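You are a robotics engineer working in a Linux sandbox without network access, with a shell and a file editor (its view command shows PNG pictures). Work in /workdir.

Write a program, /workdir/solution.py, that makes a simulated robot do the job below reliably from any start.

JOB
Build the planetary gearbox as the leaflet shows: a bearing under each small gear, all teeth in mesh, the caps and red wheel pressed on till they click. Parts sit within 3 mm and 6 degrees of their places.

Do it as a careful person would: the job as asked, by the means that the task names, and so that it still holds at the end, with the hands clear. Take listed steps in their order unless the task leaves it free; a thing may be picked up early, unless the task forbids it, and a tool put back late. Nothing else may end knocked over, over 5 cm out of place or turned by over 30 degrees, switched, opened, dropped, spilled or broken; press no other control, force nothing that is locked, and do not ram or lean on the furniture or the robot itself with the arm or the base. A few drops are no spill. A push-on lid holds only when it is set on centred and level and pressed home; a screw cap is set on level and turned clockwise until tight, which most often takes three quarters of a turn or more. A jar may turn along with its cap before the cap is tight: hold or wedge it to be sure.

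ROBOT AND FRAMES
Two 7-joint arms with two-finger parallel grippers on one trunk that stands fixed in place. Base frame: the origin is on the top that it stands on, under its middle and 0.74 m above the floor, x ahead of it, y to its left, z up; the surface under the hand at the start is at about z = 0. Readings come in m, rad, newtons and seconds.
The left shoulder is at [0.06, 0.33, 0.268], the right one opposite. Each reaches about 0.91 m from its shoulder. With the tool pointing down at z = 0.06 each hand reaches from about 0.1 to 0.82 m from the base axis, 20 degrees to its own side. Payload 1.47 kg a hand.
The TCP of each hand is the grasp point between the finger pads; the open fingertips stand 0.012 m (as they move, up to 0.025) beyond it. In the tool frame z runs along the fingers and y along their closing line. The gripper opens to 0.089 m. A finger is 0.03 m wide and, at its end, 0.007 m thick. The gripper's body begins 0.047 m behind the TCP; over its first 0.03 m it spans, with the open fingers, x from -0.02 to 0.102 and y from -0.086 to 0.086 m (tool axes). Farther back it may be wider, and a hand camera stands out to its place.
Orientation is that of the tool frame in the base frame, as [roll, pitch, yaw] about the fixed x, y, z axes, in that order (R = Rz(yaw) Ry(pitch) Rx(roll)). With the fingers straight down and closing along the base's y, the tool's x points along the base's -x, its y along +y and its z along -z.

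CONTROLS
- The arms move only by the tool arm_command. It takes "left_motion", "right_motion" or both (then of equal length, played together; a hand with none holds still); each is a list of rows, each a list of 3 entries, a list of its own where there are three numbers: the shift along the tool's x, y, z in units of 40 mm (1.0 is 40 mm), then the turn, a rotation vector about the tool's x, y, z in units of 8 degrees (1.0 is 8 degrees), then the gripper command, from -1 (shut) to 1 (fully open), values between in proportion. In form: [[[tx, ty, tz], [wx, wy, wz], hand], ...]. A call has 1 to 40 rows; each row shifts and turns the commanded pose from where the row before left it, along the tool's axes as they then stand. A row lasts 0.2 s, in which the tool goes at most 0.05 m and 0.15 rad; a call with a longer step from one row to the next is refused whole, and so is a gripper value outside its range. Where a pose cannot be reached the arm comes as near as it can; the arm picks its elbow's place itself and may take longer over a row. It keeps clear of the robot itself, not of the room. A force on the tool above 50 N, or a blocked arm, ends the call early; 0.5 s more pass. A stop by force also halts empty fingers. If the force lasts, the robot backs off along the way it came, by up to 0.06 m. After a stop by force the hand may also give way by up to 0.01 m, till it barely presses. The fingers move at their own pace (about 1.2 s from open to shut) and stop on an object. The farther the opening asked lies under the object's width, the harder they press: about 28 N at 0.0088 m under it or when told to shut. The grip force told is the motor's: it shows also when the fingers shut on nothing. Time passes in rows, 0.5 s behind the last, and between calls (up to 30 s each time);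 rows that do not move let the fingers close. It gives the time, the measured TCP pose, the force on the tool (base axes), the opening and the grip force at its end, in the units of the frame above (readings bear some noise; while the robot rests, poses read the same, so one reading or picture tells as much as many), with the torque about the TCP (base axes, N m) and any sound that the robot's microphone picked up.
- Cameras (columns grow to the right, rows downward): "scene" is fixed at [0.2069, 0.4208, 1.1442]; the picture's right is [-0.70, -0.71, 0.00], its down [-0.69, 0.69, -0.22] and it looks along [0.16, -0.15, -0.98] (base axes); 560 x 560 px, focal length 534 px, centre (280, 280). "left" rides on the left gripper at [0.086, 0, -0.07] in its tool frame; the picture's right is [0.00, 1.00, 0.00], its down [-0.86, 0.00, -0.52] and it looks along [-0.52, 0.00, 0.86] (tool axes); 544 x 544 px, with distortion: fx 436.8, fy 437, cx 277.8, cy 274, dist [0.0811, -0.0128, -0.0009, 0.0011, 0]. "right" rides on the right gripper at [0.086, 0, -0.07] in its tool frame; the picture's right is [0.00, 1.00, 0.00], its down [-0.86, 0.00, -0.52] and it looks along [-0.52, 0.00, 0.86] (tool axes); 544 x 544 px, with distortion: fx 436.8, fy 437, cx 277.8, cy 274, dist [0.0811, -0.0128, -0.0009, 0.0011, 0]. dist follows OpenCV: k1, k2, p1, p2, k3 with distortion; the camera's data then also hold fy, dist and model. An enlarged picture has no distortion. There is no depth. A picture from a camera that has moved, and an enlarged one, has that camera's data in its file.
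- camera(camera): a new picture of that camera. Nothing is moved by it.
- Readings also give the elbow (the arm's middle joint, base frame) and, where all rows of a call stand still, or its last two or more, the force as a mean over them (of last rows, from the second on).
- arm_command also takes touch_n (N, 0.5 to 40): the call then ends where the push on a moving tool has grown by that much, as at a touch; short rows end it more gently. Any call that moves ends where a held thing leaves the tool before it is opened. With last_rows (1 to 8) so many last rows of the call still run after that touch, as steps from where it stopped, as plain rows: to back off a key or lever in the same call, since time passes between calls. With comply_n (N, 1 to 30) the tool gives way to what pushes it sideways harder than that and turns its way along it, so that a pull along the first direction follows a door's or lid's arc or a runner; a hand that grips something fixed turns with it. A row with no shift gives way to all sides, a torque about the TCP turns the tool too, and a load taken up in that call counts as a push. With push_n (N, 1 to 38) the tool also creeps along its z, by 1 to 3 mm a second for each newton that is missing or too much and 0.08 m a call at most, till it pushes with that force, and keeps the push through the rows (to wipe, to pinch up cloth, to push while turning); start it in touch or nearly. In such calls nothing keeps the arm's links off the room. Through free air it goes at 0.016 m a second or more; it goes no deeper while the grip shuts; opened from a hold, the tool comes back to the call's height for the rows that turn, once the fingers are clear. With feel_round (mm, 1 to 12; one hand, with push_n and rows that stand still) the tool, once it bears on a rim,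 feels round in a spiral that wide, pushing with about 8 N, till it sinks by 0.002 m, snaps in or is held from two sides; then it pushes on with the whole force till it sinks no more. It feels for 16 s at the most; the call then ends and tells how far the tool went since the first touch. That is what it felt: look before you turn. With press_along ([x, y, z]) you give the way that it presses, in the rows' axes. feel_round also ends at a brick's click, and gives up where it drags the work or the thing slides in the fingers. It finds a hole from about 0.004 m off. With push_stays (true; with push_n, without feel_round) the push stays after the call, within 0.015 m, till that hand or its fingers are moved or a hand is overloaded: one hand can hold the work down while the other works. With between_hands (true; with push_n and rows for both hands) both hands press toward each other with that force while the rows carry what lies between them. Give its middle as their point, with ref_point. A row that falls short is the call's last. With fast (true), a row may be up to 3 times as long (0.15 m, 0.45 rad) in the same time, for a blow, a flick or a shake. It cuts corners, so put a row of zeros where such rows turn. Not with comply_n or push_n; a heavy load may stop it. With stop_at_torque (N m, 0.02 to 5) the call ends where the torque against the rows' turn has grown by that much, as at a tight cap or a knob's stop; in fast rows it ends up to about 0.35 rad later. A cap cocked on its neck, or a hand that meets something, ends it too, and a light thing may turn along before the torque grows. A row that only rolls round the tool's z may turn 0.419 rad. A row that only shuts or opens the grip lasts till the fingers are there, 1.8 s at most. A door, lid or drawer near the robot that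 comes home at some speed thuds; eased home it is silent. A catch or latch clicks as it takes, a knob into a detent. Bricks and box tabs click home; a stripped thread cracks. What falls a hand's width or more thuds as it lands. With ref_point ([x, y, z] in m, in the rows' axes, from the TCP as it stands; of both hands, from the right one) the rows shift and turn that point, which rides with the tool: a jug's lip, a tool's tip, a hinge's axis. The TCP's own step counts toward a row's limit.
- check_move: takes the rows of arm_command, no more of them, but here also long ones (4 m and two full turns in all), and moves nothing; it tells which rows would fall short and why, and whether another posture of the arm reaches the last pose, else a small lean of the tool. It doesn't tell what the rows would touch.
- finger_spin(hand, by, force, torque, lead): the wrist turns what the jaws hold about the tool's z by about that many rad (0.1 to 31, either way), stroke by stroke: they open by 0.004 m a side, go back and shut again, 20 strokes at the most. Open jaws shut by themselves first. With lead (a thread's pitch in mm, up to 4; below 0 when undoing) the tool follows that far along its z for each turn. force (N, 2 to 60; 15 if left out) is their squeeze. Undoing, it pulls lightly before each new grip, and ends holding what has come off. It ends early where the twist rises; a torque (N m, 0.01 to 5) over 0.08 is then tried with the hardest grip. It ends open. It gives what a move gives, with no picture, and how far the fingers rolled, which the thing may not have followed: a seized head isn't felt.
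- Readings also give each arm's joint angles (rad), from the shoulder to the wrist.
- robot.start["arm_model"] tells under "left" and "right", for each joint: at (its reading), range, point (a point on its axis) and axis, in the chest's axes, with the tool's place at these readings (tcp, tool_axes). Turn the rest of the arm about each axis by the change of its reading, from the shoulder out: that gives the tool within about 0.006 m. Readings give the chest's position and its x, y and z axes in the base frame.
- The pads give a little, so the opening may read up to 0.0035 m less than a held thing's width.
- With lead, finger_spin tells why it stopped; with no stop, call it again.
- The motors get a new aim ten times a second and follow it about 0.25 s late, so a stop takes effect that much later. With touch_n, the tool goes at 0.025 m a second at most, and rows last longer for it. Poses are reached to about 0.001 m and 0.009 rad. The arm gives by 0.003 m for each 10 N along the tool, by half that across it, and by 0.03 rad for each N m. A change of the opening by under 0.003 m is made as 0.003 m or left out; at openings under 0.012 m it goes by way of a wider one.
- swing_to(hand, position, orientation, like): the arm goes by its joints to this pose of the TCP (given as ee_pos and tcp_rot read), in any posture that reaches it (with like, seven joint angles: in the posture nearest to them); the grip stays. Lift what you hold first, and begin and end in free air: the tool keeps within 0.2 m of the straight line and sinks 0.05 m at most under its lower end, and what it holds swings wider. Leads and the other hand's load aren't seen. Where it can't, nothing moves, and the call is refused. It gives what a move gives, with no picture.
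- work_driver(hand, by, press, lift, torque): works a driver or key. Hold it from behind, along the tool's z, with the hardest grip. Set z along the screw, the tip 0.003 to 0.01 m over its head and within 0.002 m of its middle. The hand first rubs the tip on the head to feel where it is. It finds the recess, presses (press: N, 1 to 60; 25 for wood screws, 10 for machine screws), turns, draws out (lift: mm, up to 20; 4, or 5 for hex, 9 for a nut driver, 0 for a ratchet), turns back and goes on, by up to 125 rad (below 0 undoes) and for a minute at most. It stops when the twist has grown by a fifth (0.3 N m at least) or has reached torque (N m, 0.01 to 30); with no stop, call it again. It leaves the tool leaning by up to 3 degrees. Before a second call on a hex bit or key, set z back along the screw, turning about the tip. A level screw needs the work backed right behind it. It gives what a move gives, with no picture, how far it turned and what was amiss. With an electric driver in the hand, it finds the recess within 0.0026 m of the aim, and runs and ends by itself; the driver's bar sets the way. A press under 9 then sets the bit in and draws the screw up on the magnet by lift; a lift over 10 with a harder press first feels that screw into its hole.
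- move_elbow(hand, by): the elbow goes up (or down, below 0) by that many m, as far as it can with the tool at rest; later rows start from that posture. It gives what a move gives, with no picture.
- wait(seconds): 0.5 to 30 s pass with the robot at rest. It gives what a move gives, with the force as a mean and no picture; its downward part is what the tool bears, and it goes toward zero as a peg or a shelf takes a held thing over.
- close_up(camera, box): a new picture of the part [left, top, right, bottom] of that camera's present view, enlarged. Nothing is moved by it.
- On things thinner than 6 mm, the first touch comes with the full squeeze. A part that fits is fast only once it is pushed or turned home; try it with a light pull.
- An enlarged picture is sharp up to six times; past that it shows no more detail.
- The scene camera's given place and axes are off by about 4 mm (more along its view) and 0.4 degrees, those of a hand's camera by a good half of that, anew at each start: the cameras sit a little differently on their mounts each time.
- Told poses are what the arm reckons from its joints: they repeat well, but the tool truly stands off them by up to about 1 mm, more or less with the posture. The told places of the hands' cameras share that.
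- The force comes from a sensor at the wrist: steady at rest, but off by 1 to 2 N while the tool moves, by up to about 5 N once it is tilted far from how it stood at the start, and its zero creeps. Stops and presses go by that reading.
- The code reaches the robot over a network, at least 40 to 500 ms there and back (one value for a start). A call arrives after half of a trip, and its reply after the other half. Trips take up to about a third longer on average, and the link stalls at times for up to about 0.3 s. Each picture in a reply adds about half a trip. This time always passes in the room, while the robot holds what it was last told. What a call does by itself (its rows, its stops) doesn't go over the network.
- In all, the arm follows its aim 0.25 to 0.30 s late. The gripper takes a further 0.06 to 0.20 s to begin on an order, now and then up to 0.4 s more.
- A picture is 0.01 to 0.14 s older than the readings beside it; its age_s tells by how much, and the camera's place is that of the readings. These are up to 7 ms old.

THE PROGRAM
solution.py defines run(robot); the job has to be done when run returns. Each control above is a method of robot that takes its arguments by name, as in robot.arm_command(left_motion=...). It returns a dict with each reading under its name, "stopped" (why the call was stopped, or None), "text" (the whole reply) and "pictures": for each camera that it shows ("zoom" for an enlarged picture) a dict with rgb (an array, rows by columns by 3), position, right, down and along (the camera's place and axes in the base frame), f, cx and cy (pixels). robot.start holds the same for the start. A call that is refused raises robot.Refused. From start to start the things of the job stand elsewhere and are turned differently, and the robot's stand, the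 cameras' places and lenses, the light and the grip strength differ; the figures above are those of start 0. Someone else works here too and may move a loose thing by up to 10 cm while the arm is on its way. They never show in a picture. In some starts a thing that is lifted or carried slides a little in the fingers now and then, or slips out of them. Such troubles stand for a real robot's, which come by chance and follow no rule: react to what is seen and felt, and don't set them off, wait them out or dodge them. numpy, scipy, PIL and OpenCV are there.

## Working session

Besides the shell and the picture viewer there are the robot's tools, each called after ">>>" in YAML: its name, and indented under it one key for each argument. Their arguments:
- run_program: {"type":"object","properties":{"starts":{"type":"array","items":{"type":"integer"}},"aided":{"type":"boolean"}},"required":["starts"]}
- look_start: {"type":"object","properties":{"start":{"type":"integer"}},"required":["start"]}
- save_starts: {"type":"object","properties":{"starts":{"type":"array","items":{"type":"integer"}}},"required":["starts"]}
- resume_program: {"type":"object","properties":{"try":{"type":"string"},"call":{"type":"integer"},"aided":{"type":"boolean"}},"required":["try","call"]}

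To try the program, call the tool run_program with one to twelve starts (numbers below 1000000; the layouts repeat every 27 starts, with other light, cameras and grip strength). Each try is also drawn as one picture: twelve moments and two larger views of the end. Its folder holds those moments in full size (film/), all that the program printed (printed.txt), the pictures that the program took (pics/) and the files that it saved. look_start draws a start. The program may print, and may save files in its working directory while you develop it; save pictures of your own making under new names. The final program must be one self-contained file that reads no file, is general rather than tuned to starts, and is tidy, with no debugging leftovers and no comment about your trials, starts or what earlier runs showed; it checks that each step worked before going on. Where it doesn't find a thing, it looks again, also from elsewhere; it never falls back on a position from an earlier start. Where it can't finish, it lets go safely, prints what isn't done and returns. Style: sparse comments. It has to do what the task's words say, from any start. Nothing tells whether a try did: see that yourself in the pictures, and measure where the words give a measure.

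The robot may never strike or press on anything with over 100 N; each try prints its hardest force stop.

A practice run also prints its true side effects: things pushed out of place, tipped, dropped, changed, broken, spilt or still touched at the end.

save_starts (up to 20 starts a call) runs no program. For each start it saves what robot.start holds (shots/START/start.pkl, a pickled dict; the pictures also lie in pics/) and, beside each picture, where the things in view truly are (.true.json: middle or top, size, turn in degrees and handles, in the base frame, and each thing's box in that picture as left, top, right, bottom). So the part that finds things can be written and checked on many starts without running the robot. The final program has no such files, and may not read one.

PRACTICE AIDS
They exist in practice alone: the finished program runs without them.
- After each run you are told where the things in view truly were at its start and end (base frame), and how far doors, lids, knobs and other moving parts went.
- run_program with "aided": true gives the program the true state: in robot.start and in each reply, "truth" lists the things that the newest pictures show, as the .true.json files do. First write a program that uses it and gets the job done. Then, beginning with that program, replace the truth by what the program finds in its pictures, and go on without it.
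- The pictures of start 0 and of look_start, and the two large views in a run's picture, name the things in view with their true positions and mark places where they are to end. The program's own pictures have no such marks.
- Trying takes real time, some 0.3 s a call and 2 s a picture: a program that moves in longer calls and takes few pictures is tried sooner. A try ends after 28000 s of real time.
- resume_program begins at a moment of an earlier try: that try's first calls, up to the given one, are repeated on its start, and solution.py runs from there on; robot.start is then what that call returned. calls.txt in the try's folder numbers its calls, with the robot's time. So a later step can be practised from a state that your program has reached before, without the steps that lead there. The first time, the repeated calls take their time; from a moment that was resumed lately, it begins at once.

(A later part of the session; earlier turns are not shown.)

```bash
cd /workdir; tail -12 runs/030_start6001/calls.txt | cut -c1-250; cat dev/p8*.py
```

```text
477 917.1 s close_up
478 921.6 s arm_command
479 922.7 s arm_command
480 925.0 s arm_command
481 925.1 s close_up
482 927.0 s arm_command
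483 928.5 s arm_command
484 929.8 s arm_command
485 935.2 s arm_command
486 936.2 s arm_command
487 937.3 s arm_command
488 938.8 s swing_to


# ---------------------------------------------------------------- measuring

FAIR_FIT, GOOD_FIT, SURE_FIT, PLAIN_FIT = .48, .6, .75, .87
FIXED = 1e-6


def screens_for(table, arm, view, thing):
    near = [t for t in table.things(thing) if apart(t.middle, thing.middle) < t.shape.radius + thing.shape.radius + .06]
    return arm.screens(view) + [(np.eye(4), table.room.drums)] + [(t.pose, t.shape.drums) for t in near]


def own_turns(kind, half=np.pi, step=.7 * MM):
    """Turns about a thing's axis that are worth trying."""
    return yaws(min(half, KINDS[kind].pitch / 2), step / SHAPES[kind].radius)


def fit_standing(view, thing, screens, reach=5 * MM):
    spread = (reach, reach, .5 * MM, .004, .004, .3 if KINDS[thing.kind].pitch else FIXED)
    return Fit(view, thing.shape, thing.pose, spread, screens).solve((reach, reach, 0), own_turns(thing.kind))


def fit_askew(view, thing, screens, lean):
    """Fits a thing that may lean by so much more or less, and lie a little higher or lower."""
    spin, large = .3 if KINDS[thing.kind].pitch else FIXED, thing.kind in LARGE
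    spins = own_turns(thing.kind, .1 if thing.kind == 'cover' else np.pi, 1.5 * MM)
    leans = lambda step: grid(span(lean, step), span(lean, step), [0])
    turns = spins if large else [turn + tilt for turn in spins for tilt in leans(max(.5 * lean, .12))]
    reach, axes = .012 if large else .003, thing.pose[:3, :3]
    fit = Fit(view, thing.shape, thing.pose, (.005, .005, .005, lean, lean, spin), screens, axes)
    rough, _ = fit.solve((reach, reach, .003), turns, 1.5 * MM)
    fit = Fit(view, thing.shape, rough, (.003, .003, .004, lean, lean, spin), screens, rough[:3, :3])
    return fit.solve((.002, .002, .003), leans(.05) if large else [(0, 0, 0)], MM)


def settle(view, thing):
    """Turns a reversible thing's better end up, and puts one that is nearly on the table onto it."""
    if thing.kind in REVERSIBLE and thing.pose[2, 2] < 0:
        thing.pose = thing.upended
    if thing.bottom < .003 and thing.kind != 'cover':
        middle = view.drop(view.project(thing.middle), thing.middle[2] - thing.bottom)
        thing.pose = shifted(thing.pose, middle - thing.middle)


def tell_ends(view, wheel, screens):
    """The wheel's pose the right way round; only the hole tells its foot from its top."""
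    foot_seen, top_seen = sorted((wheel.pose, wheel.upended), key=lambda T: apply(inverse(T), view.eye)[2])
    quality, _ = Fit(view, WHEEL_HOLE, foot_seen, [.3 * MM] * 3 + [.003] * 3, screens).refine(np.zeros(6), .3 * MM)
    log('hole', quality)
    return foot_seen if quality > GOOD_FIT else top_seen


def fit_loose(view, thing, screens):
    """The best fit, starting from each of the poses that the thing may have."""
    fits = []
    for T in (thing.pose, *thing.others):
        guess = Thing(thing.kind, T)
        standing = lean_of(T) < DEG and thing.kind != 'cover'
        if standing:
            T, quality = fit_standing(view, guess, screens)
            fits.append((quality + .04, T))
        if not standing or fits[-1][0] < SURE_FIT:
            T, quality = fit_askew(view, guess, screens, .25 if thing.unsure else .1)
            fits.append((quality + .1 * min(Thing(thing.kind, T).bottom / .003 + 1, 0), T))
        if fits[-1][0] > (PLAIN_FIT if thing.unsure else SURE_FIT) or not thing.unsure and len(fits) > 3:
            break
    quality, T = max(fits, key=lambda fit: fit[0])
    if thing.kind == 'wheel':
        T = tell_ends(view, Thing('wheel', T), screens)
    log('measured', thing.kind, Thing(thing.kind, T).middle / MM, 'axis', yaw_of(T[:, 2:]) / DEG, 'lean', lean_of(T) / DEG, 'n', len(fits), 'q', quality)
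    return quality, T


def measure(table, arm, thing):
    """Finds a loose thing's pose in an enlarged picture; False if it is not there."""
    view = arm.zoom(thing.middle, thing.size + (.012 if thing.unsure or thing.kind in LARGE else .005))
    quality, T = fit_loose(view, thing, screens_for(table, arm, view, thing))
    if quality < (FAIR_FIT if thing.measured and norm((T - thing.pose)[:3, 3]) < .003 else GOOD_FIT):
        return False
    thing.pose, thing.others, thing.measured, thing.unsure = T, (), True, False
    if lean_of(T) > DEG:
        settle(view, thing)
    return True


def examine(table, thing):
    """Looks closely at a thing that may have fallen, from several sides if need be; forgets it if it is none."""
    arms, looked = table.arms_for(thing), False
    for arm in (arms[0], arms[0], arms[1], arms[0], arms[1]):
        with contextlib.suppress(Trouble):
            table.travel(arm, table.random.permutation(lookouts(table, arm, thing, 2))[0])
            thing.doubt, thing.measured, looked = np.inf, False, True
            table.observe(arm)
            if thing not in table.loose or measure(table, arm, thing):
                return
    if looked:
        table.loose.remove(thing)


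def measure_load(arm, view, reach):
    """Fits the held thing anew, as it may have slid or swivelled between the pads; gives how well, or 0."""
    tool, load = arm.tool_in(view), arm.load
    spin = .05 if KINDS[load.kind].pitch else FIXED
    held = Thing(load.kind, tool @ load.pose)
    axes = held.pose[:3, :3] @ flat(0, 0, 0, yaw_of(inverse(load.pose)))[:3, :3]
    axes = np.c_[np.cross(tool[:3, 1], axes[:, 2]), tool[:3, 1], axes[:, 2]]
    spread = (reach, .7 * MM, reach, .01, min(20 * reach, .2), spin)
    fit = Fit(view, held.shape, held.pose, spread, arm.screens(view)[:1], axes, apply(tool, arm.hold.at))
    step = max(.6 * MM, .1 * reach)
    turns = [turn + (0, swivel, 0) for turn in own_turns(load.kind, .6 * reach / min(load.shape.radius, .04), step)
             for swivel in span(30 * reach, .1)]
    T, quality = fit.solve((reach, .6 * MM, reach), turns, step)
    if quality < (FAIR_FIT if norm((T - tool @ inverse(arm.hold.tool))[:3, 3]) < .002 else GOOD_FIT):
        log('in hand LOST', quality)
        return 0
    load.pose = inverse(tool) @ T
    # Distance is what a picture tells worst, so the height at which it was taken counts more, unless it has slid.
    slid = load.middle - Thing(load.kind, inverse(arm.hold.tool)).middle
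    ray, up = unit(load.middle - apply(inverse(tool), view.eye)), load.pose[:3, 2]
    log('in hand', slid / MM, turn_of(load.pose @ arm.hold.tool) / DEG, 'ray', slid @ ray / MM, 'q', quality)
    if abs(slid @ up) < 1.1 * MM and load.kind not in LARGE:
        load.pose = shifted(load.pose, -.6 * (slid @ up) * (ray @ up) / max((ray @ up) ** 2, .5) * ray)
    return quality


def zoom_on_load(arm, margin):
    held = Thing(arm.load.kind, arm.aim @ arm.load.pose)
    return arm.zoom(held.middle, held.size + margin)


def find_load(arm, view, reach=.005):
    return measure_load(arm, view, reach) > GOOD_FIT + .1 or measure_load(arm, zoom_on_load(arm, .012), .012) > 0


def fit_base(table, arm, view, reach=.005, turn=.03, step=MM):
    """The hubs of the gears on it count as part of the base, since a load may hide most of the rest."""
    base = table.base
    hubs = [SHAPES[t.kind].edges[len(gear_teeth())::3] + np.r_[apply(inverse(base.pose), t.pose[:3, 3]), 0, 0, 0]
            for t in table.built if t.kind in GEARS]
    form = replace(base.shape, edges=np.vstack([base.shape.edges, *hubs]))
    spread = (reach, reach, .3 * MM if arm.calibrated else .003, .001, .001, turn)
    fit = Fit(view, form, level(base.pose), spread, screens_for(table, arm, view, base))
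    return fit.solve((reach, reach, 0), yaws(turn, 10 * step), step, 4)


def locate_base(table, arm):
    """Brings the base's pose up to date from where the hand is; gives the picture."""
    view, last = arm.look(), table.base.pose
    T, quality = fit_base(table, arm, view)
    log('base', (inverse(last) @ T)[:3, 3] / MM, turn_of(inverse(last) @ T) / MM, 'z', T[2, 3] / MM, 'q', quality)
    if quality < (FAIR_FIT if norm((T - last)[:3, 3]) < .003 else GOOD_FIT):
        arm.rise(.14)
        view = arm.look()
        T, quality = seek_base(table, arm, view)
        if quality < GOOD_FIT:
            raise Trouble('the base is not to be seen')
    table.move_base(T)
    if norm((T - last)[:3, 3]) > .01:
        table.loose = [t for t in table.loose if not table.on_base(t.middle)]
        raise Trouble('the base has been moved')
    return view


def check_base(table):
    for arm in table.arms_for(table.base):
        with contextlib.suppress(Trouble):
            table.travel(arm, lookouts(table, arm, table.base, 1)[0])
            return locate_base(table, arm)


def seek_base(table, arm, view):
    """Fits the base all round where it stood."""
    last, fits = table.base.pose, []
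    for place in grid(span(.1, .05), span(.1, .05), [0]):
        table.move_base(shifted(last, place))
        fits.append(fit_base(table, arm, view, .028, .6, 4 * MM))
    table.move_base(last)
    log('sought', max(fits, key=lambda fit: fit[1])[0][:3, 3] / MM, np.sort([f[1] for f in fits])[-8:])
    return max(fits, key=lambda fit: fit[1])


def read_gears(table, arm, view):
    """Brings the turns of the sun and the planets up to date, as far as their teeth show."""
    for gear in (t for t in table.built if t.kind in GEARS):
        screens = screens_for(table, arm, view, gear)
        teeth = Shape(gear_teeth(), gear.shape.drums, gear.shape.sides[:0])
        if len(visible_edges(view, teeth, gear.pose, screens)) > 40:
            fit = Fit(view, teeth, gear.pose, (.5 * MM, .5 * MM, .4 * MM, .003, .003, .3), screens)
            T, quality = fit.solve(turns=own_turns(gear.kind))
            if quality > GOOD_FIT:
                gear.pose = gear.pose @ flat(0, 0, 0, yaw_of(inverse(gear.pose) @ T))


def orient_base(table, arm):
    """Finds the bare base's turn, of which only the pins tell the quarter."""
    base, spread = table.base, (.01, .01, .01, .01, .01, .1)
    table.travel(arm, table.random.permutation(lookouts(table, arm, base, 3))[0])
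    view = table.observe(arm)
    screens = arm.screens(view)
    rough, _ = Fit(view, base.shape, base.pose, spread, screens).solve((.014, .014, .01), yaws(.15, .025), 2 * MM, 6)
    pins = Shape(base.shape.edges[norm(base.shape.edges[:, :2]) < .05], base.shape.drums, base.shape.sides[:4])
    quarters = [rough @ flat(0, 0, 0, i * np.pi / 2) for i in range(4)]
    quality = [Fit(view, pins, T, [MM] * 3 + [.003] * 3, screens).refine(np.zeros(6), .3 * MM)[0] for T in quarters]
    log('orient', rough[:3, 3] / MM, np.array(quality))
    second, best = np.sort(quality)[-2:]
    if best > .5 and best > second + .1:
        base.pose, base.measured = level(quarters[np.argmax(quality)]), True


def lookouts(table, arm, thing, least):
    """Poses over a thing with the camera on all the sides that the arm allows, at least so many."""
    inward = unit((arm.chain.shoulder - thing.middle) * (1, 1, 0))
    for offset in (0, .04, -.04, .08, -.08, .13, -.13):
        tips = thing.middle * (1, 1, 0) + offset * inward + (.13 + abs(offset)) * UP
        tools = np.array([tool_at(tips, yaw, gap=WIDE_OPEN) for yaw in np.arange(24) * 15 * DEG])
        q, fine = arm.chain.solve(tools)
        fine &= table.gaps(arm, q, arm.body(), [])[0] > .025
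        fine &= [arm.lens.inside(arm.sight(tool).project(thing.middle), 90) for tool in tools]
        if fine.sum() >= least:
            return tools[fine][np.argsort(q[fine, 6] * -np.sign(arm.joints[6] + 1e-9))]
    raise Trouble(f'the {arm.hand} hand cannot look down on the {thing.kind}')


def calibrate(table, arm, thing):
    """Looks at one thing from several sides; what does not agree is the error of the camera's mount."""
    large, tools, seen = thing.kind in LARGE, lookouts(table, arm, thing, 10), []
    for i in np.linspace(0, len(tools) - 1, 5).astype(int):
        if len(seen) < 4 or len(tools) < 20:
            with contextlib.suppress(Trouble):
                table.travel(arm, tools[i])
                view = arm.look() if large else arm.zoom(thing.middle, thing.size + .015)
                spread = (.01, .01, .01, .01, .01, .05 if KINDS[thing.kind].pitch else FIXED)
                fit = Fit(view, thing.shape, thing.pose, spread, screens_for(table, arm, view, thing))
                turns = own_turns(thing.kind, .03 if thing.measured else .1, 1.5 * MM)
                T, quality = fit.solve((.012, .012, .012), turns, 1.5 * MM, 6)
                log('  calib', T[:3, 3] / MM, quality)
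                if quality > GOOD_FIT + .1:
                    seen.append((view.told, inverse(view.frame) @ T))
                    thing.pose, thing.measured = level(T, thing.pose[2, 3]), True

    def misfit(x):
        mount, true = pose(x[:3], x[3:6]), thing.pose @ pose(x[6:9], x[9:])
        errors = [inverse(true) @ told @ mount @ T for told, T in seen]
        return np.r_[np.ravel([(E[:3, 3] / (.2 * MM), turn_of(E) * large / .002) for E in errors]),
                     x[:3] / (.0025, .0025, .005), x[3:6] / .004,
                     (true[2, 3] - thing.pose[2, 3]) / (.3 * MM), x[9:] / (.004, .004, 1)]

    if len(seen) >= 3:
        x = least_squares(misfit, np.zeros(12), x_scale=MM).x
        log('calibrated', arm.hand, thing.kind, len(seen), x / MM, 'rms', np.sqrt((misfit(x) ** 2).mean()))
        if (misfit(x) ** 2).mean() < 1.5:
            arm.mount, arm.calibrated = pose(x[:3], x[3:6]), True
            thing.pose = thing.pose @ flat(*x[6:8], 0, x[11])


# ---------------------------------------------------------------- ways to hold a thing

HOVER = .12
PICK_SLACK, PLACE_SLACK = .013, .005
SCORES = (1.25, .95, -1)
PITCHES = np.array([0, 15, -15, 30, -30, 38, -38, 45, -45, 55]) * DEG
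# How the tool slants as it takes a fallen thing, and how far it can turn from there before it meets the table.
RIGHTINGS = np.array([(0, 58), (15, 70), (30, 86), (38, 94), (30, 66), (45, 79), (55, 89)]) * DEG


@dataclass
class Hold:
    """tool: in the thing's frame. at: the gripped point in the tool's. step: the turn after which the hold repeats."""
    tool: np.ndarray
    at: np.ndarray
    width: float
    step: float
    aslant: bool = False

    def once_taken(self):
        return replace(self, step=2 * np.pi if self.aslant else min(self.step, 90 * DEG))

    def tools(self, T):
        axis = UP if self.aslant else T[:3, 2]
        return np.array([turned(T @ self.tool, a * axis, T[:3, 3]) for a in np.arange(0, 2 * np.pi - 1e-6, self.step)])


def pinch(at, yaw, pitch, width, step=15 * DEG, depth=1.6 * MM):
    """The fingertips come down to the point; leaning about its closing line, the tool grips with their low corner."""
    inset = min(depth / max(abs(np.tan(pitch)), 1e-9), .015)
    corner = pose((np.sign(pitch) * (.015 - inset), 0, 0))
    tool = tool_at(at + inset * abs(np.sin(pitch)) * UP, yaw, pitch, width) @ corner
    return Hold(tool, apply(inverse(tool), at + .004 * UP), width, step)


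def holds(kind, pitch):
    spec = KINDS[kind]
    if kind == 'ring':
        wall = (.066 - spec.width / 2) * heading(5 * DEG) + spec.tips * UP
        return [pinch(wall, side * 90 * DEG + 5 * DEG, pitch, spec.width, spec.pitch) for side in (-1, 1)]
    if kind in GEARS:
        # On the flats of its hub a gear does not turn as the fingers shut.
        flats = (7.5, 22.5) if pitch else (7.5,)
        return [pinch(spec.tips * UP, turn * DEG, pitch, spec.width, spec.pitch) for turn in flats]
    return [pinch(spec.tips * UP, 0, pitch, spec.width, spec.pitch if kind == 'cover' else 15 * DEG)]


def hold_aslant(thing, T, camera_side, slant, turn):
    """Takes a fallen thing, which may as well be said to lie at T, with the tool slanting toward its top.

    Gives how sure the hold is, the hold, and the thing's attitude once its top is turned up by turn.
    """
    top, gear, height = yaw_of(T[:, 2:]), thing.kind in GEARS, thing.shape.height
    width = .039 if gear else KINDS[thing.kind].width
    waist = apply(T, (.007 if gear else max(height / 2, height - .007)) * UP)
    after = Thing(thing.kind, turned(thing.pose, turn * heading(top - np.pi / 2)))
    tool = inverse(thing.pose) @ tool_at(waist, top + np.pi * (camera_side < 0), -camera_side * slant, width)
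    offsets = grid(span(.012, .001), [0], np.arange(.002, .013, .001))
    corners = offsets[:, None] + [(x, 0, tip_reach(width)) for x in (-.016, .016)]
    taking, setting = (apply(t.pose @ tool, corners)[..., 2].min(1) - t.bottom for t in (thing, after))
    overlap = np.minimum(offsets[:, 2], .015 - abs(offsets[:, 0])).clip(0, .007)
    sure = overlap + .3 * setting.clip(None, 0) - (taking < .002)
    offset = offsets[sure.argmax()]
    step = 30 * DEG if lean_of(T) > 170 * DEG else 2 * np.pi
    return sure.max(), Hold(tool @ pose(offset), tip_reach(width) * UP - offset, width, step, True), after.pose


def righting_holds(thing):
    """Holds that turn a fallen thing till it tips onto its foot; one that is upside down comes to rest half way."""
    found, topples = [], np.arctan2(thing.shape.radius, thing.shape.height / 2)
    ends = [thing.pose, thing.upended] if thing.kind in REVERSIBLE and lean_of(thing.pose) > 60 * DEG else [thing.pose]
    half_way = (max(lean for lean in FALLEN_LEANS[thing.kind] if lean < 180) + 4) * DEG
    for T, camera_side, (slant, most) in itertools.product(ends, (1, -1), RIGHTINGS):
        lean = lean_of(T)
        needed, spare = (lean - half_way, 10 * DEG) if lean > 150 * DEG else (lean, .8 * topples)
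        left = max(needed - most, 0)
        if left < spare and slant < lean + 10 * DEG:
            sure, hold, after = hold_aslant(thing, T, camera_side, slant, needed - left)
            found.append((sure - .006 * (left / topples) ** 2, hold, after))
    return [(hold, after) for sure, hold, after in sorted(found, key=lambda f: -f[0]) if sure > -.1]


def shifting_holds(thing):
    """Holds that leave a fallen thing lying as it does; the shallow ones serve where it lies against another."""
    found = [hold_aslant(thing, thing.pose, side, slant, 0) for slant in PITCHES for side in (1, -1)]
    return [(replace(hold, tool=hold.tool @ pose(-back * UP), at=hold.at + back * UP), after)
            for back in (0, .004) for sure, hold, after in found if sure > back + MM]


def hover_over(tool):
    """The tool raised till its load is clear of all that stands on the table; one that leans far also draws back."""
    back = -tool[:3, 2] * (1, 1, 0)
    return shifted(tool, max(HOVER - tool[2, 3], .06) * UP + .07 * back * (norm(back) > .4))


def way_up(tool):
    return [tool, raised(tool, .035), hover_over(tool)]


def best_tool(table, arm, hold, T, but, slack, near=None, least=-1):
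    """The roomiest way for the arm to apply the hold to a thing at T: a score and the tool's pose, or None."""
    tools = hold.tools(T)
    if near is not None:
        tools = tools[norm(turn_of(tools @ inverse(near))) < np.clip(.6 * hold.step, .4, 1)]
    if not len(tools) or apart(T[:3, 3], arm.chain.shoulder) > 1:
        return None
    q, fine = arm.chain.solve([T for tool in tools for T in way_up(tool)])
    q = q.reshape(-1, 3, 7)
    fine = fine.reshape(-1, 3).all(1) & (np.ptp(q, axis=1).max(1) < 1)
    if not fine.any():
        return None
    q, tools, body = q[fine], tools[fine], gripper_balls(min(hold.width + slack, WIDE_OPEN))
    room, things, _ = (g.reshape(-1, 3).min(1) for g in table.gaps(arm, q.reshape(-1, 7), body, table.things(but)))
    floor = table.gaps(arm, q[:, 0], body[body[:, 2] < -.02], [])[2]
    score = np.minimum(room / .035, 1) + np.minimum(things / .005, 1) - .03 * abs(q[:, 2, 6])
    score[table.cut_off(arm, q[:, 2])] *= .2
    if near is not None:
        score -= .3 * norm(turn_of(tools @ inverse(near)))
    # What was planned gets some grace, so that a finer measurement does not upset it.
    grace = near is not None
    score[(room < -.005 - .003 * grace) | (things < .3 * MM - .5 * MM * grace) | (floor < .008 - .002 * grace)] = -1
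    return (score.max(), tools[score.argmax()]) if score.max() > least else None


def free_spots(table, arm, thing, count=25):
    """Bare places in the arm's reach with room for the thing and the fingers, nearest the way to the base first."""
    need = thing.shape.radius + .035
    spots = table.cells[inner_cells(table.bare, need) & (apart(table.cells, arm.chain.shoulder) < .75)]
    for other in table.things(thing):
        spots = spots[apart(spots, other.middle) > need + other.shape.radius + (.03 if other is table.base else 0)]
    spots = spots[np.argsort(apart(spots, table.base.middle) + .5 * apart(spots, thing.middle))]
    chosen = []
    for spot in spots:
        if len(chosen) < count and all(apart(spot, other) > .045 for other in chosen):
            chosen.append(spot)
    return chosen


def resting_places(table, arm, thing, hold, attitude, least=1.7):
    """Poses with that attitude, or one turned about the vertical, in which the arm can well set the thing down."""
    hold = hold.once_taken()
    for spot, turn in itertools.product(free_spots(table, arm, thing), np.arange(12 if hold.aslant else 1) * 150 * DEG):
        placed = Thing(thing.kind, turned(attitude, turn * UP))
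        T = shifted(placed.pose, spot - np.r_[placed.middle[:2], placed.bottom])
        if best_tool(table, arm, hold, T, thing, PICK_SLACK, least=least):
            yield T


def plan(table, things, seat):
    """Which thing an arm takes and how; and where to set it down first, if no hold serves for both ends."""
    kind, standing = things[0].kind, [t for t in things if not t.tipped]
    for least, pitches in itertools.product(SCORES, (PITCHES[:1], PITCHES[:3], PITCHES)) if standing else ():
        finishers = [(arm, hold, found[0] - abs(pitch))
                     for pitch in pitches for arm in table.arms for hold in holds(kind, pitch)
                     if (found := best_tool(table, arm, hold, seat, things[0], PLACE_SLACK, least=least))]
        direct = [(score + found[0], thing, arm, hold, found[1]) for thing in standing for arm, hold, score in finishers
                  if (found := best_tool(table, arm, hold, thing.pose, thing, PICK_SLACK, least=least))]
        if direct:
            return *max(direct, key=lambda d: d[0] - .2 * apart(d[2].aim[:3, 3], d[1].middle))[1:], None
        for thing, pitch, arm in itertools.product(standing if finishers else (), PITCHES, table.arms):
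            for hold in holds(kind, pitch):
                hold.step = hold.step if kind in LARGE else 5 * DEG
                found = best_tool(table, arm, hold, thing.pose, thing, PICK_SLACK, least=least)
                for T in resting_places(table, arm, thing, hold, level(thing.pose)) if found else ():
                    if any(best_tool(table, a, h, T, thing, PICK_SLACK, least=1.7) for a, h, _ in finishers):
                        return thing, arm, hold, found[1], T
    fallen = [t for t in things if t.tipped and kind not in LARGE]
    for least, holds_for, thing in itertools.product(SCORES, (righting_holds, shifting_holds), fallen):
        for (hold, after), arm in itertools.product(holds_for(thing), table.arms):
            ends_upright = holds_for is righting_holds and lean_of(thing.pose) < 150 * DEG
            found = best_tool(table, arm, hold, thing.pose, thing, PICK_SLACK, least=least)
            for T in itertools.islice(resting_places(table, arm, thing, hold, after), 30) if found else ():
                if ends_upright or any(best_tool(table, a, h, T, thing, PICK_SLACK, least=1.7)
                                       for h, _ in righting_holds(Thing(kind, T)) for a in table.arms):
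                    return thing, arm, hold, found[1], T
    raise Trouble(f'there is no way to bring the {kind} to its place')


# ---------------------------------------------------------------- taking and setting

def pick(table, arm, thing, hold, tool):
    arm.open(hold.width + PICK_SLACK)
    table.travel(arm, hover_over(tool))
    expected = replace(thing)
    table.observe(arm)
    if thing not in table.loose or apart(thing.middle, expected.middle) > .025:
        table.lost_at = expected.middle
        raise Trouble(f'the {thing.kind} is no longer there')
    if not measure(table, arm, thing):
        table.loose.remove(thing)
        table.dropped, table.lost_at = thing.kind, thing.middle
        raise Trouble(f'what looked like a {thing.kind} is none')
    change = inverse(expected.pose) @ thing.pose
    if thing.kind in REVERSIBLE and change[2, 2] < 0:
        thing.pose = thing.upended
    if hold.aslant:
        thing.pose = thing.pose @ flat(0, 0, 0, -yaw_of(inverse(expected.pose) @ thing.pose))
    if norm((thing.pose - expected.pose)[:3, 2]) > 10 * DEG and (hold.aslant or thing.tipped):
        raise Trouble(f'the {thing.kind} lies otherwise than it seemed')
    if not arm.calibrated and lean_of(thing.pose) < DEG:
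        here = arm.aim
        with contextlib.suppress(Trouble):
            calibrate(table, arm, thing)
        table.travel(arm, here)
    found = best_tool(table, arm, hold, thing.pose, thing, PICK_SLACK, arm.aim)
    if not found:
        raise Trouble(f'there is no room to take the {thing.kind}')
    tool = found[1]
    above = raised(tool, 2 * (thing.middle[2] - thing.bottom) + .006)
    arm.follow(line(arm.aim, above, .01)[:-1])
    arm.follow(line(arm.aim, above, .004) + line(above, tool, .003), touch_n=6)
    if (arm.tool - tool)[2, 3] > .003:
        thing.measured = False
        table.barred.append((arm.hand, arm.joints))
        raise Trouble(f'the fingers met something above the {thing.kind}')
    arm.open(0)
    log('closed', arm.gap / MM, (arm.tool - tool)[:3, 3] / MM, arm.read('wrist_force'))
    if not -.005 < arm.gap - hold.width < .003:
        arm.open(hold.width + PICK_SLACK)
        raise Trouble(f'the {thing.kind} is not between the fingers')
    table.loose.remove(thing)
    tool = shifted(tool, (arm.tool - tool)[:3, 3])
    arm.hold = replace(hold.once_taken(), tool=inverse(thing.pose) @ tool)
    arm.load = Thing(thing.kind, inverse(arm.hold.tool))
    lift(arm)
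    arm.check_load()


def lift(arm):
    low, clear, high = way_up(arm.aim)
    free = raised(low, .014)
    arm.follow(line(low, free, .004) + line(free, clear, .012) + line(clear, high, .015))


def let_go(arm, slack):
    arm.open(arm.hold.width + slack)
    arm.load = None
    lift(arm)


def carry(table, arm, T, slack):
    found = best_tool(table, arm, arm.hold, T, None, slack)
    if not found:
        raise Trouble(f'there is no room for the {arm.load.kind}')
    table.travel(arm, hover_over(found[1]))
    arm.check_load()


def tool_for(arm, T):
    """The tool's pose that brings the load to T, or to the nearest pose that is as good."""
    off = yaw_of(inverse(T) @ arm.aim @ arm.load.pose)
    pitch = KINDS[arm.load.kind].pitch if arm.load.kind != 'wheel' else 0
    return T @ flat(0, 0, 0, off - wrap(off, pitch) if pitch else off) @ inverse(arm.load.pose)


def lower(arm, tool, start, force):
    """Goes down till the load touches, slowly from the start height on; gives the height that is left."""
    slow = raised(tool, min(start, (arm.aim - tool)[2, 3]))
    arm.follow(line(arm.aim, slow, .003) + line(slow, raised(tool, -.004), .0012), touch_n=force)
    return (arm.tool - tool)[2, 3]


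def set_down(table, arm, T):
    """Sets the load on a bare place: upright, or if it is held aslant, as it is, to tip from there."""
    carry(table, arm, T, PICK_SLACK)
    seen = find_load(arm, table.observe(arm))
    thing = Thing(arm.load.kind, arm.aim @ arm.load.pose, .001, measured=True)
    if not arm.hold.aslant and not thing.tipped:
        thing.pose = turned(thing.pose, np.cross(thing.pose[:3, 2], UP))
    thing.pose = shifted(thing.pose, np.r_[(Thing(thing.kind, T).middle - thing.middle)[:2], -thing.bottom])
    if any(apart(t.middle, thing.middle) < t.shape.radius + thing.shape.radius + .015 for t in table.things()):
        raise Trouble('something lies on the bare place')
    tool = thing.pose @ inverse(arm.load.pose)
    fingers = carried(tool, gripper_balls(arm.gap))
    tool = raised(tool, max(.001 - (fingers[:, 2] - fingers[:, 3]).min(), 0) * (arm.hold.aslant or thing.tipped))
    arm.slide(raised(tool, .03), .012)
    height = lower(arm, tool, .005 if seen else .03, 5)
    log('set down', height / MM, 'drop', (tool @ arm.load.pose - thing.pose)[2, 3] / MM, 'lean', lean_of(thing.pose) / DEG)
    arm.check_load()
    if seen and not -.003 < height < .006:
        table.bare[apart(table.cells, thing.middle) < .03] = False
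        raise Trouble(f'the {thing.kind} does not come to rest on the table')
    arm.rise(MM)
    if arm.hold.aslant or thing.tipped or not seen:
        table.dropped, thing.unsure, thing.measured = thing.kind, True, False
    let_go(arm, PICK_SLACK)
    table.loose.append(thing)


def put_aside(table, arm):
    held = Thing(arm.load.kind, arm.aim @ arm.load.pose)
    for least in (1.7, *SCORES):
        for T in resting_places(table, arm, held, arm.hold, held.pose if arm.hold.aslant else level(held.pose), least):
            return set_down(table, arm, T)
    raise Trouble(f'there is no place to set the {held.kind} down')
```

```bash
cd /workdir; ls runs/030_start6001 | grep -v "^p[0-9]*.pkl" ; ls runs/030_start6001/film | head -30; cat runs/030_start6001/printed.txt; grep -n "clicks\|heard" dev/p[1-8]*.py; cat dev/p6*.py
```

```text
calls.txt
film
film.png
log.txt
pics
printed.txt
solution.py
start.pkl
t169.pkl
t173.pkl
00_0s.png
01_44s.png
02_71s.png
03_110s.png
04_158s.png
05_227s.png
06_286s.png
07_399s.png
08_552s.png
09_721s.png
10_802s.png
11_939s.png
The gearbox is built.
dev/p6_control.py:12:        self.clicks = 0
dev/p6_control.py:70:        self.clicks += any(sound in str(self.reply.get('heard')) for sound in ('snap', 'click'))
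dev/p7_table.py:48:    def clicks(self):
dev/p7_table.py:49:        return sum(arm.clicks for arm in self.arms)


# ---------------------------------------------------------------- working one arm

class Arm:
    """aim, opening: what the arm was last told. load: the held thing in the tool frame. hold: how it was taken."""

    def __init__(self, robot, hand):
        self.robot, self.hand, self.reply = robot, hand, robot.start
        self.chain = Chain(robot.start, hand)
        self.aim, self.opening, self.load, self.hold = self.tool, WIDE_OPEN, None, None
        self.clicks = 0
        self.mount, self.calibrated, self.seats = np.eye(4), False, []
        self.lens = self.take(robot.start['pictures'][hand])

    def read(self, name):
        return np.array(self.reply[f'{self.hand}_{name}'])

    @property
    def tool(self):
        return pose(self.read('ee_pos'), Rotation.from_euler('xyz', self.read('tcp_rot')).as_rotvec())

    @property
    def joints(self):
        return self.read('joint angles')

    @property
    def gap(self):
        return float(self.read('finger_gap'))

    @property
    def holding(self):
        return self.load is not None and self.gap > .003

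    def check_load(self):
        """Fingers that have closed further have lost the load, or caught it by a thinner part as it slid down."""
        while self.holding and self.gap < self.hold.width - .006:
            self.hold = replace(self.hold, width=self.gap + MM)
            self.load.pose = inverse(self.aim) @ raised(self.aim @ self.load.pose, -.015)
            self.open(0)
        if self.load and not self.holding:
            raise Trouble(f'the {self.load.kind} has slipped out')

    @property
    def seat(self):
        """The camera's told place in the tool frame, averaged against the noise of the readings."""
        seats = np.array(self.seats)
        return pose(seats[:, :3, 3].mean(0), Rotation.from_matrix(seats[:, :3, :3]).mean().as_rotvec())

    def tool_in(self, view):
        return view.told @ inverse(self.seat)

    def body(self, gap=None):
        """The balls of the gripper and of what it holds, in the tool frame."""
        balls = gripper_balls(self.gap if gap is None else gap)
        return balls if self.load is None else np.vstack([balls, carried(self.load.pose, shape_balls(self.load.shape))])

    def balls(self, q=None):
        """A few large balls round the whole arm, as it stands or for each of the postures."""
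        if q is None:
            return self.balls(self.joints[None])[0]
        load = [(*self.load.middle, self.load.shape.radius + .005)] if self.load else []
        hull = carried(self.chain.forward(q)[0], np.array(GRIPPER_HULL + load))
        return np.concatenate([self.chain.balls(q), hull], 1)

    def send(self, rows, **options):
        rows = [[list(map(float, shift / .04)), list(map(float, turn / (8 * DEG))), 2 * self.opening / WIDE_OPEN - 1]
                for shift, turn in rows]
        self.reply = self.robot.arm_command(**{f'{self.hand}_motion': rows}, **options)
        self.clicks += any(sound in str(self.reply.get('heard')) for sound in ('snap', 'click'))
        return self.reply['stopped'] is None

    def follow(self, poses, **options):
        """One row to each pose; False if something stopped the arm."""
        for i in range(0, len(poses), 40):
            path = [self.aim, *poses[i:i + 40]]
            steps = [inverse(a) @ b for a, b in zip(path, path[1:])]
            done = self.send([(T[:3, 3], turn_of(T)) for T in steps], **options)
            done = done and norm(self.tool[:3, 3] - path[-1][:3, 3]) < .012
            self.aim = path[-1]
            if not done:
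                self.aim = self.reached(path)
                return False
        return True

    def reached(self, path):
        """After a stop the arm's aim lies on its path, as far along as the tool got."""
        poses = np.array([T for a, b in zip(path, path[1:]) for T in line(a, b, .0004)])
        off = norm(poses[:, :3, 3] - self.tool[:3, 3]) + .05 * norm(turn_of(poses @ inverse(self.tool)))
        return poses[off.argmin()] if off.min() < .004 else self.tool

    def slide(self, goal, step=.02, **options):
        return self.follow(line(self.aim, goal, step), **options)

    def rise(self, by, step=.015):
        return self.slide(raised(self.aim, by), step)

    def open(self, opening):
        self.opening = float(np.clip(opening, 0, WIDE_OPEN))
        self.send([(np.zeros(3), np.zeros(3))])

    def swing(self, q):
        goal = self.chain.forward(q[None])[0][0]
        self.reply = self.robot.swing_to(hand=self.hand, position=goal[:3, 3].tolist(), like=q.tolist(),
                                         orientation=Rotation.from_matrix(goal[:3, :3]).as_euler('xyz').tolist())
        done = norm(self.tool[:3, 3] - goal[:3, 3]) < .005
        self.aim = goal if done else self.tool
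        return done

    def take(self, picture):
        view = View(picture, self.mount)
        self.seats.append(inverse(self.tool) @ view.told)
        return view

    def look(self):
        return self.take(self.robot.camera(camera=self.hand)['pictures'][self.hand])

    def sight(self, tool):
        """The camera as it would stand with the tool at that pose."""
        view = copy.copy(self.lens)
        view.frame = tool @ self.seat @ self.mount
        return view

    def zoom(self, point, half):
        """An enlarged picture of what lies within half of the point."""
        view = self.sight(self.aim)
        side = int(np.clip(2.2 * half * view.scale(point), 92, view.size[0] - 1))
        corner = np.clip(view.project(point) - side / 2, 0, view.size - side).astype(int)
        reply = self.robot.close_up(camera=self.hand, box=[*corner.tolist(), *(corner + side).tolist()])
        return self.take(reply['pictures']['zoom'])

    def screens(self, view):
        """What of the hand and its load can hide things in the view."""
        tool = self.tool_in(view)
        held = [(tool @ self.load.pose, self.load.shape.drums)] if self.load else []
        return [(tool, finger_boxes(self.gap - .001))] + held


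def line(start, goal, step):
    """Poses on the straight way to the goal, at most step apart."""
    shift, turn = goal[:3, 3] - start[:3, 3], turn_of(goal @ inverse(start))
    count = int(np.ceil(max(norm(shift) / step, norm(turn) / min(.12, 30 * step), 1)))
    return [shifted(turned(start, turn * s), shift * s) for s in np.arange(1, count + 1) / count]
```

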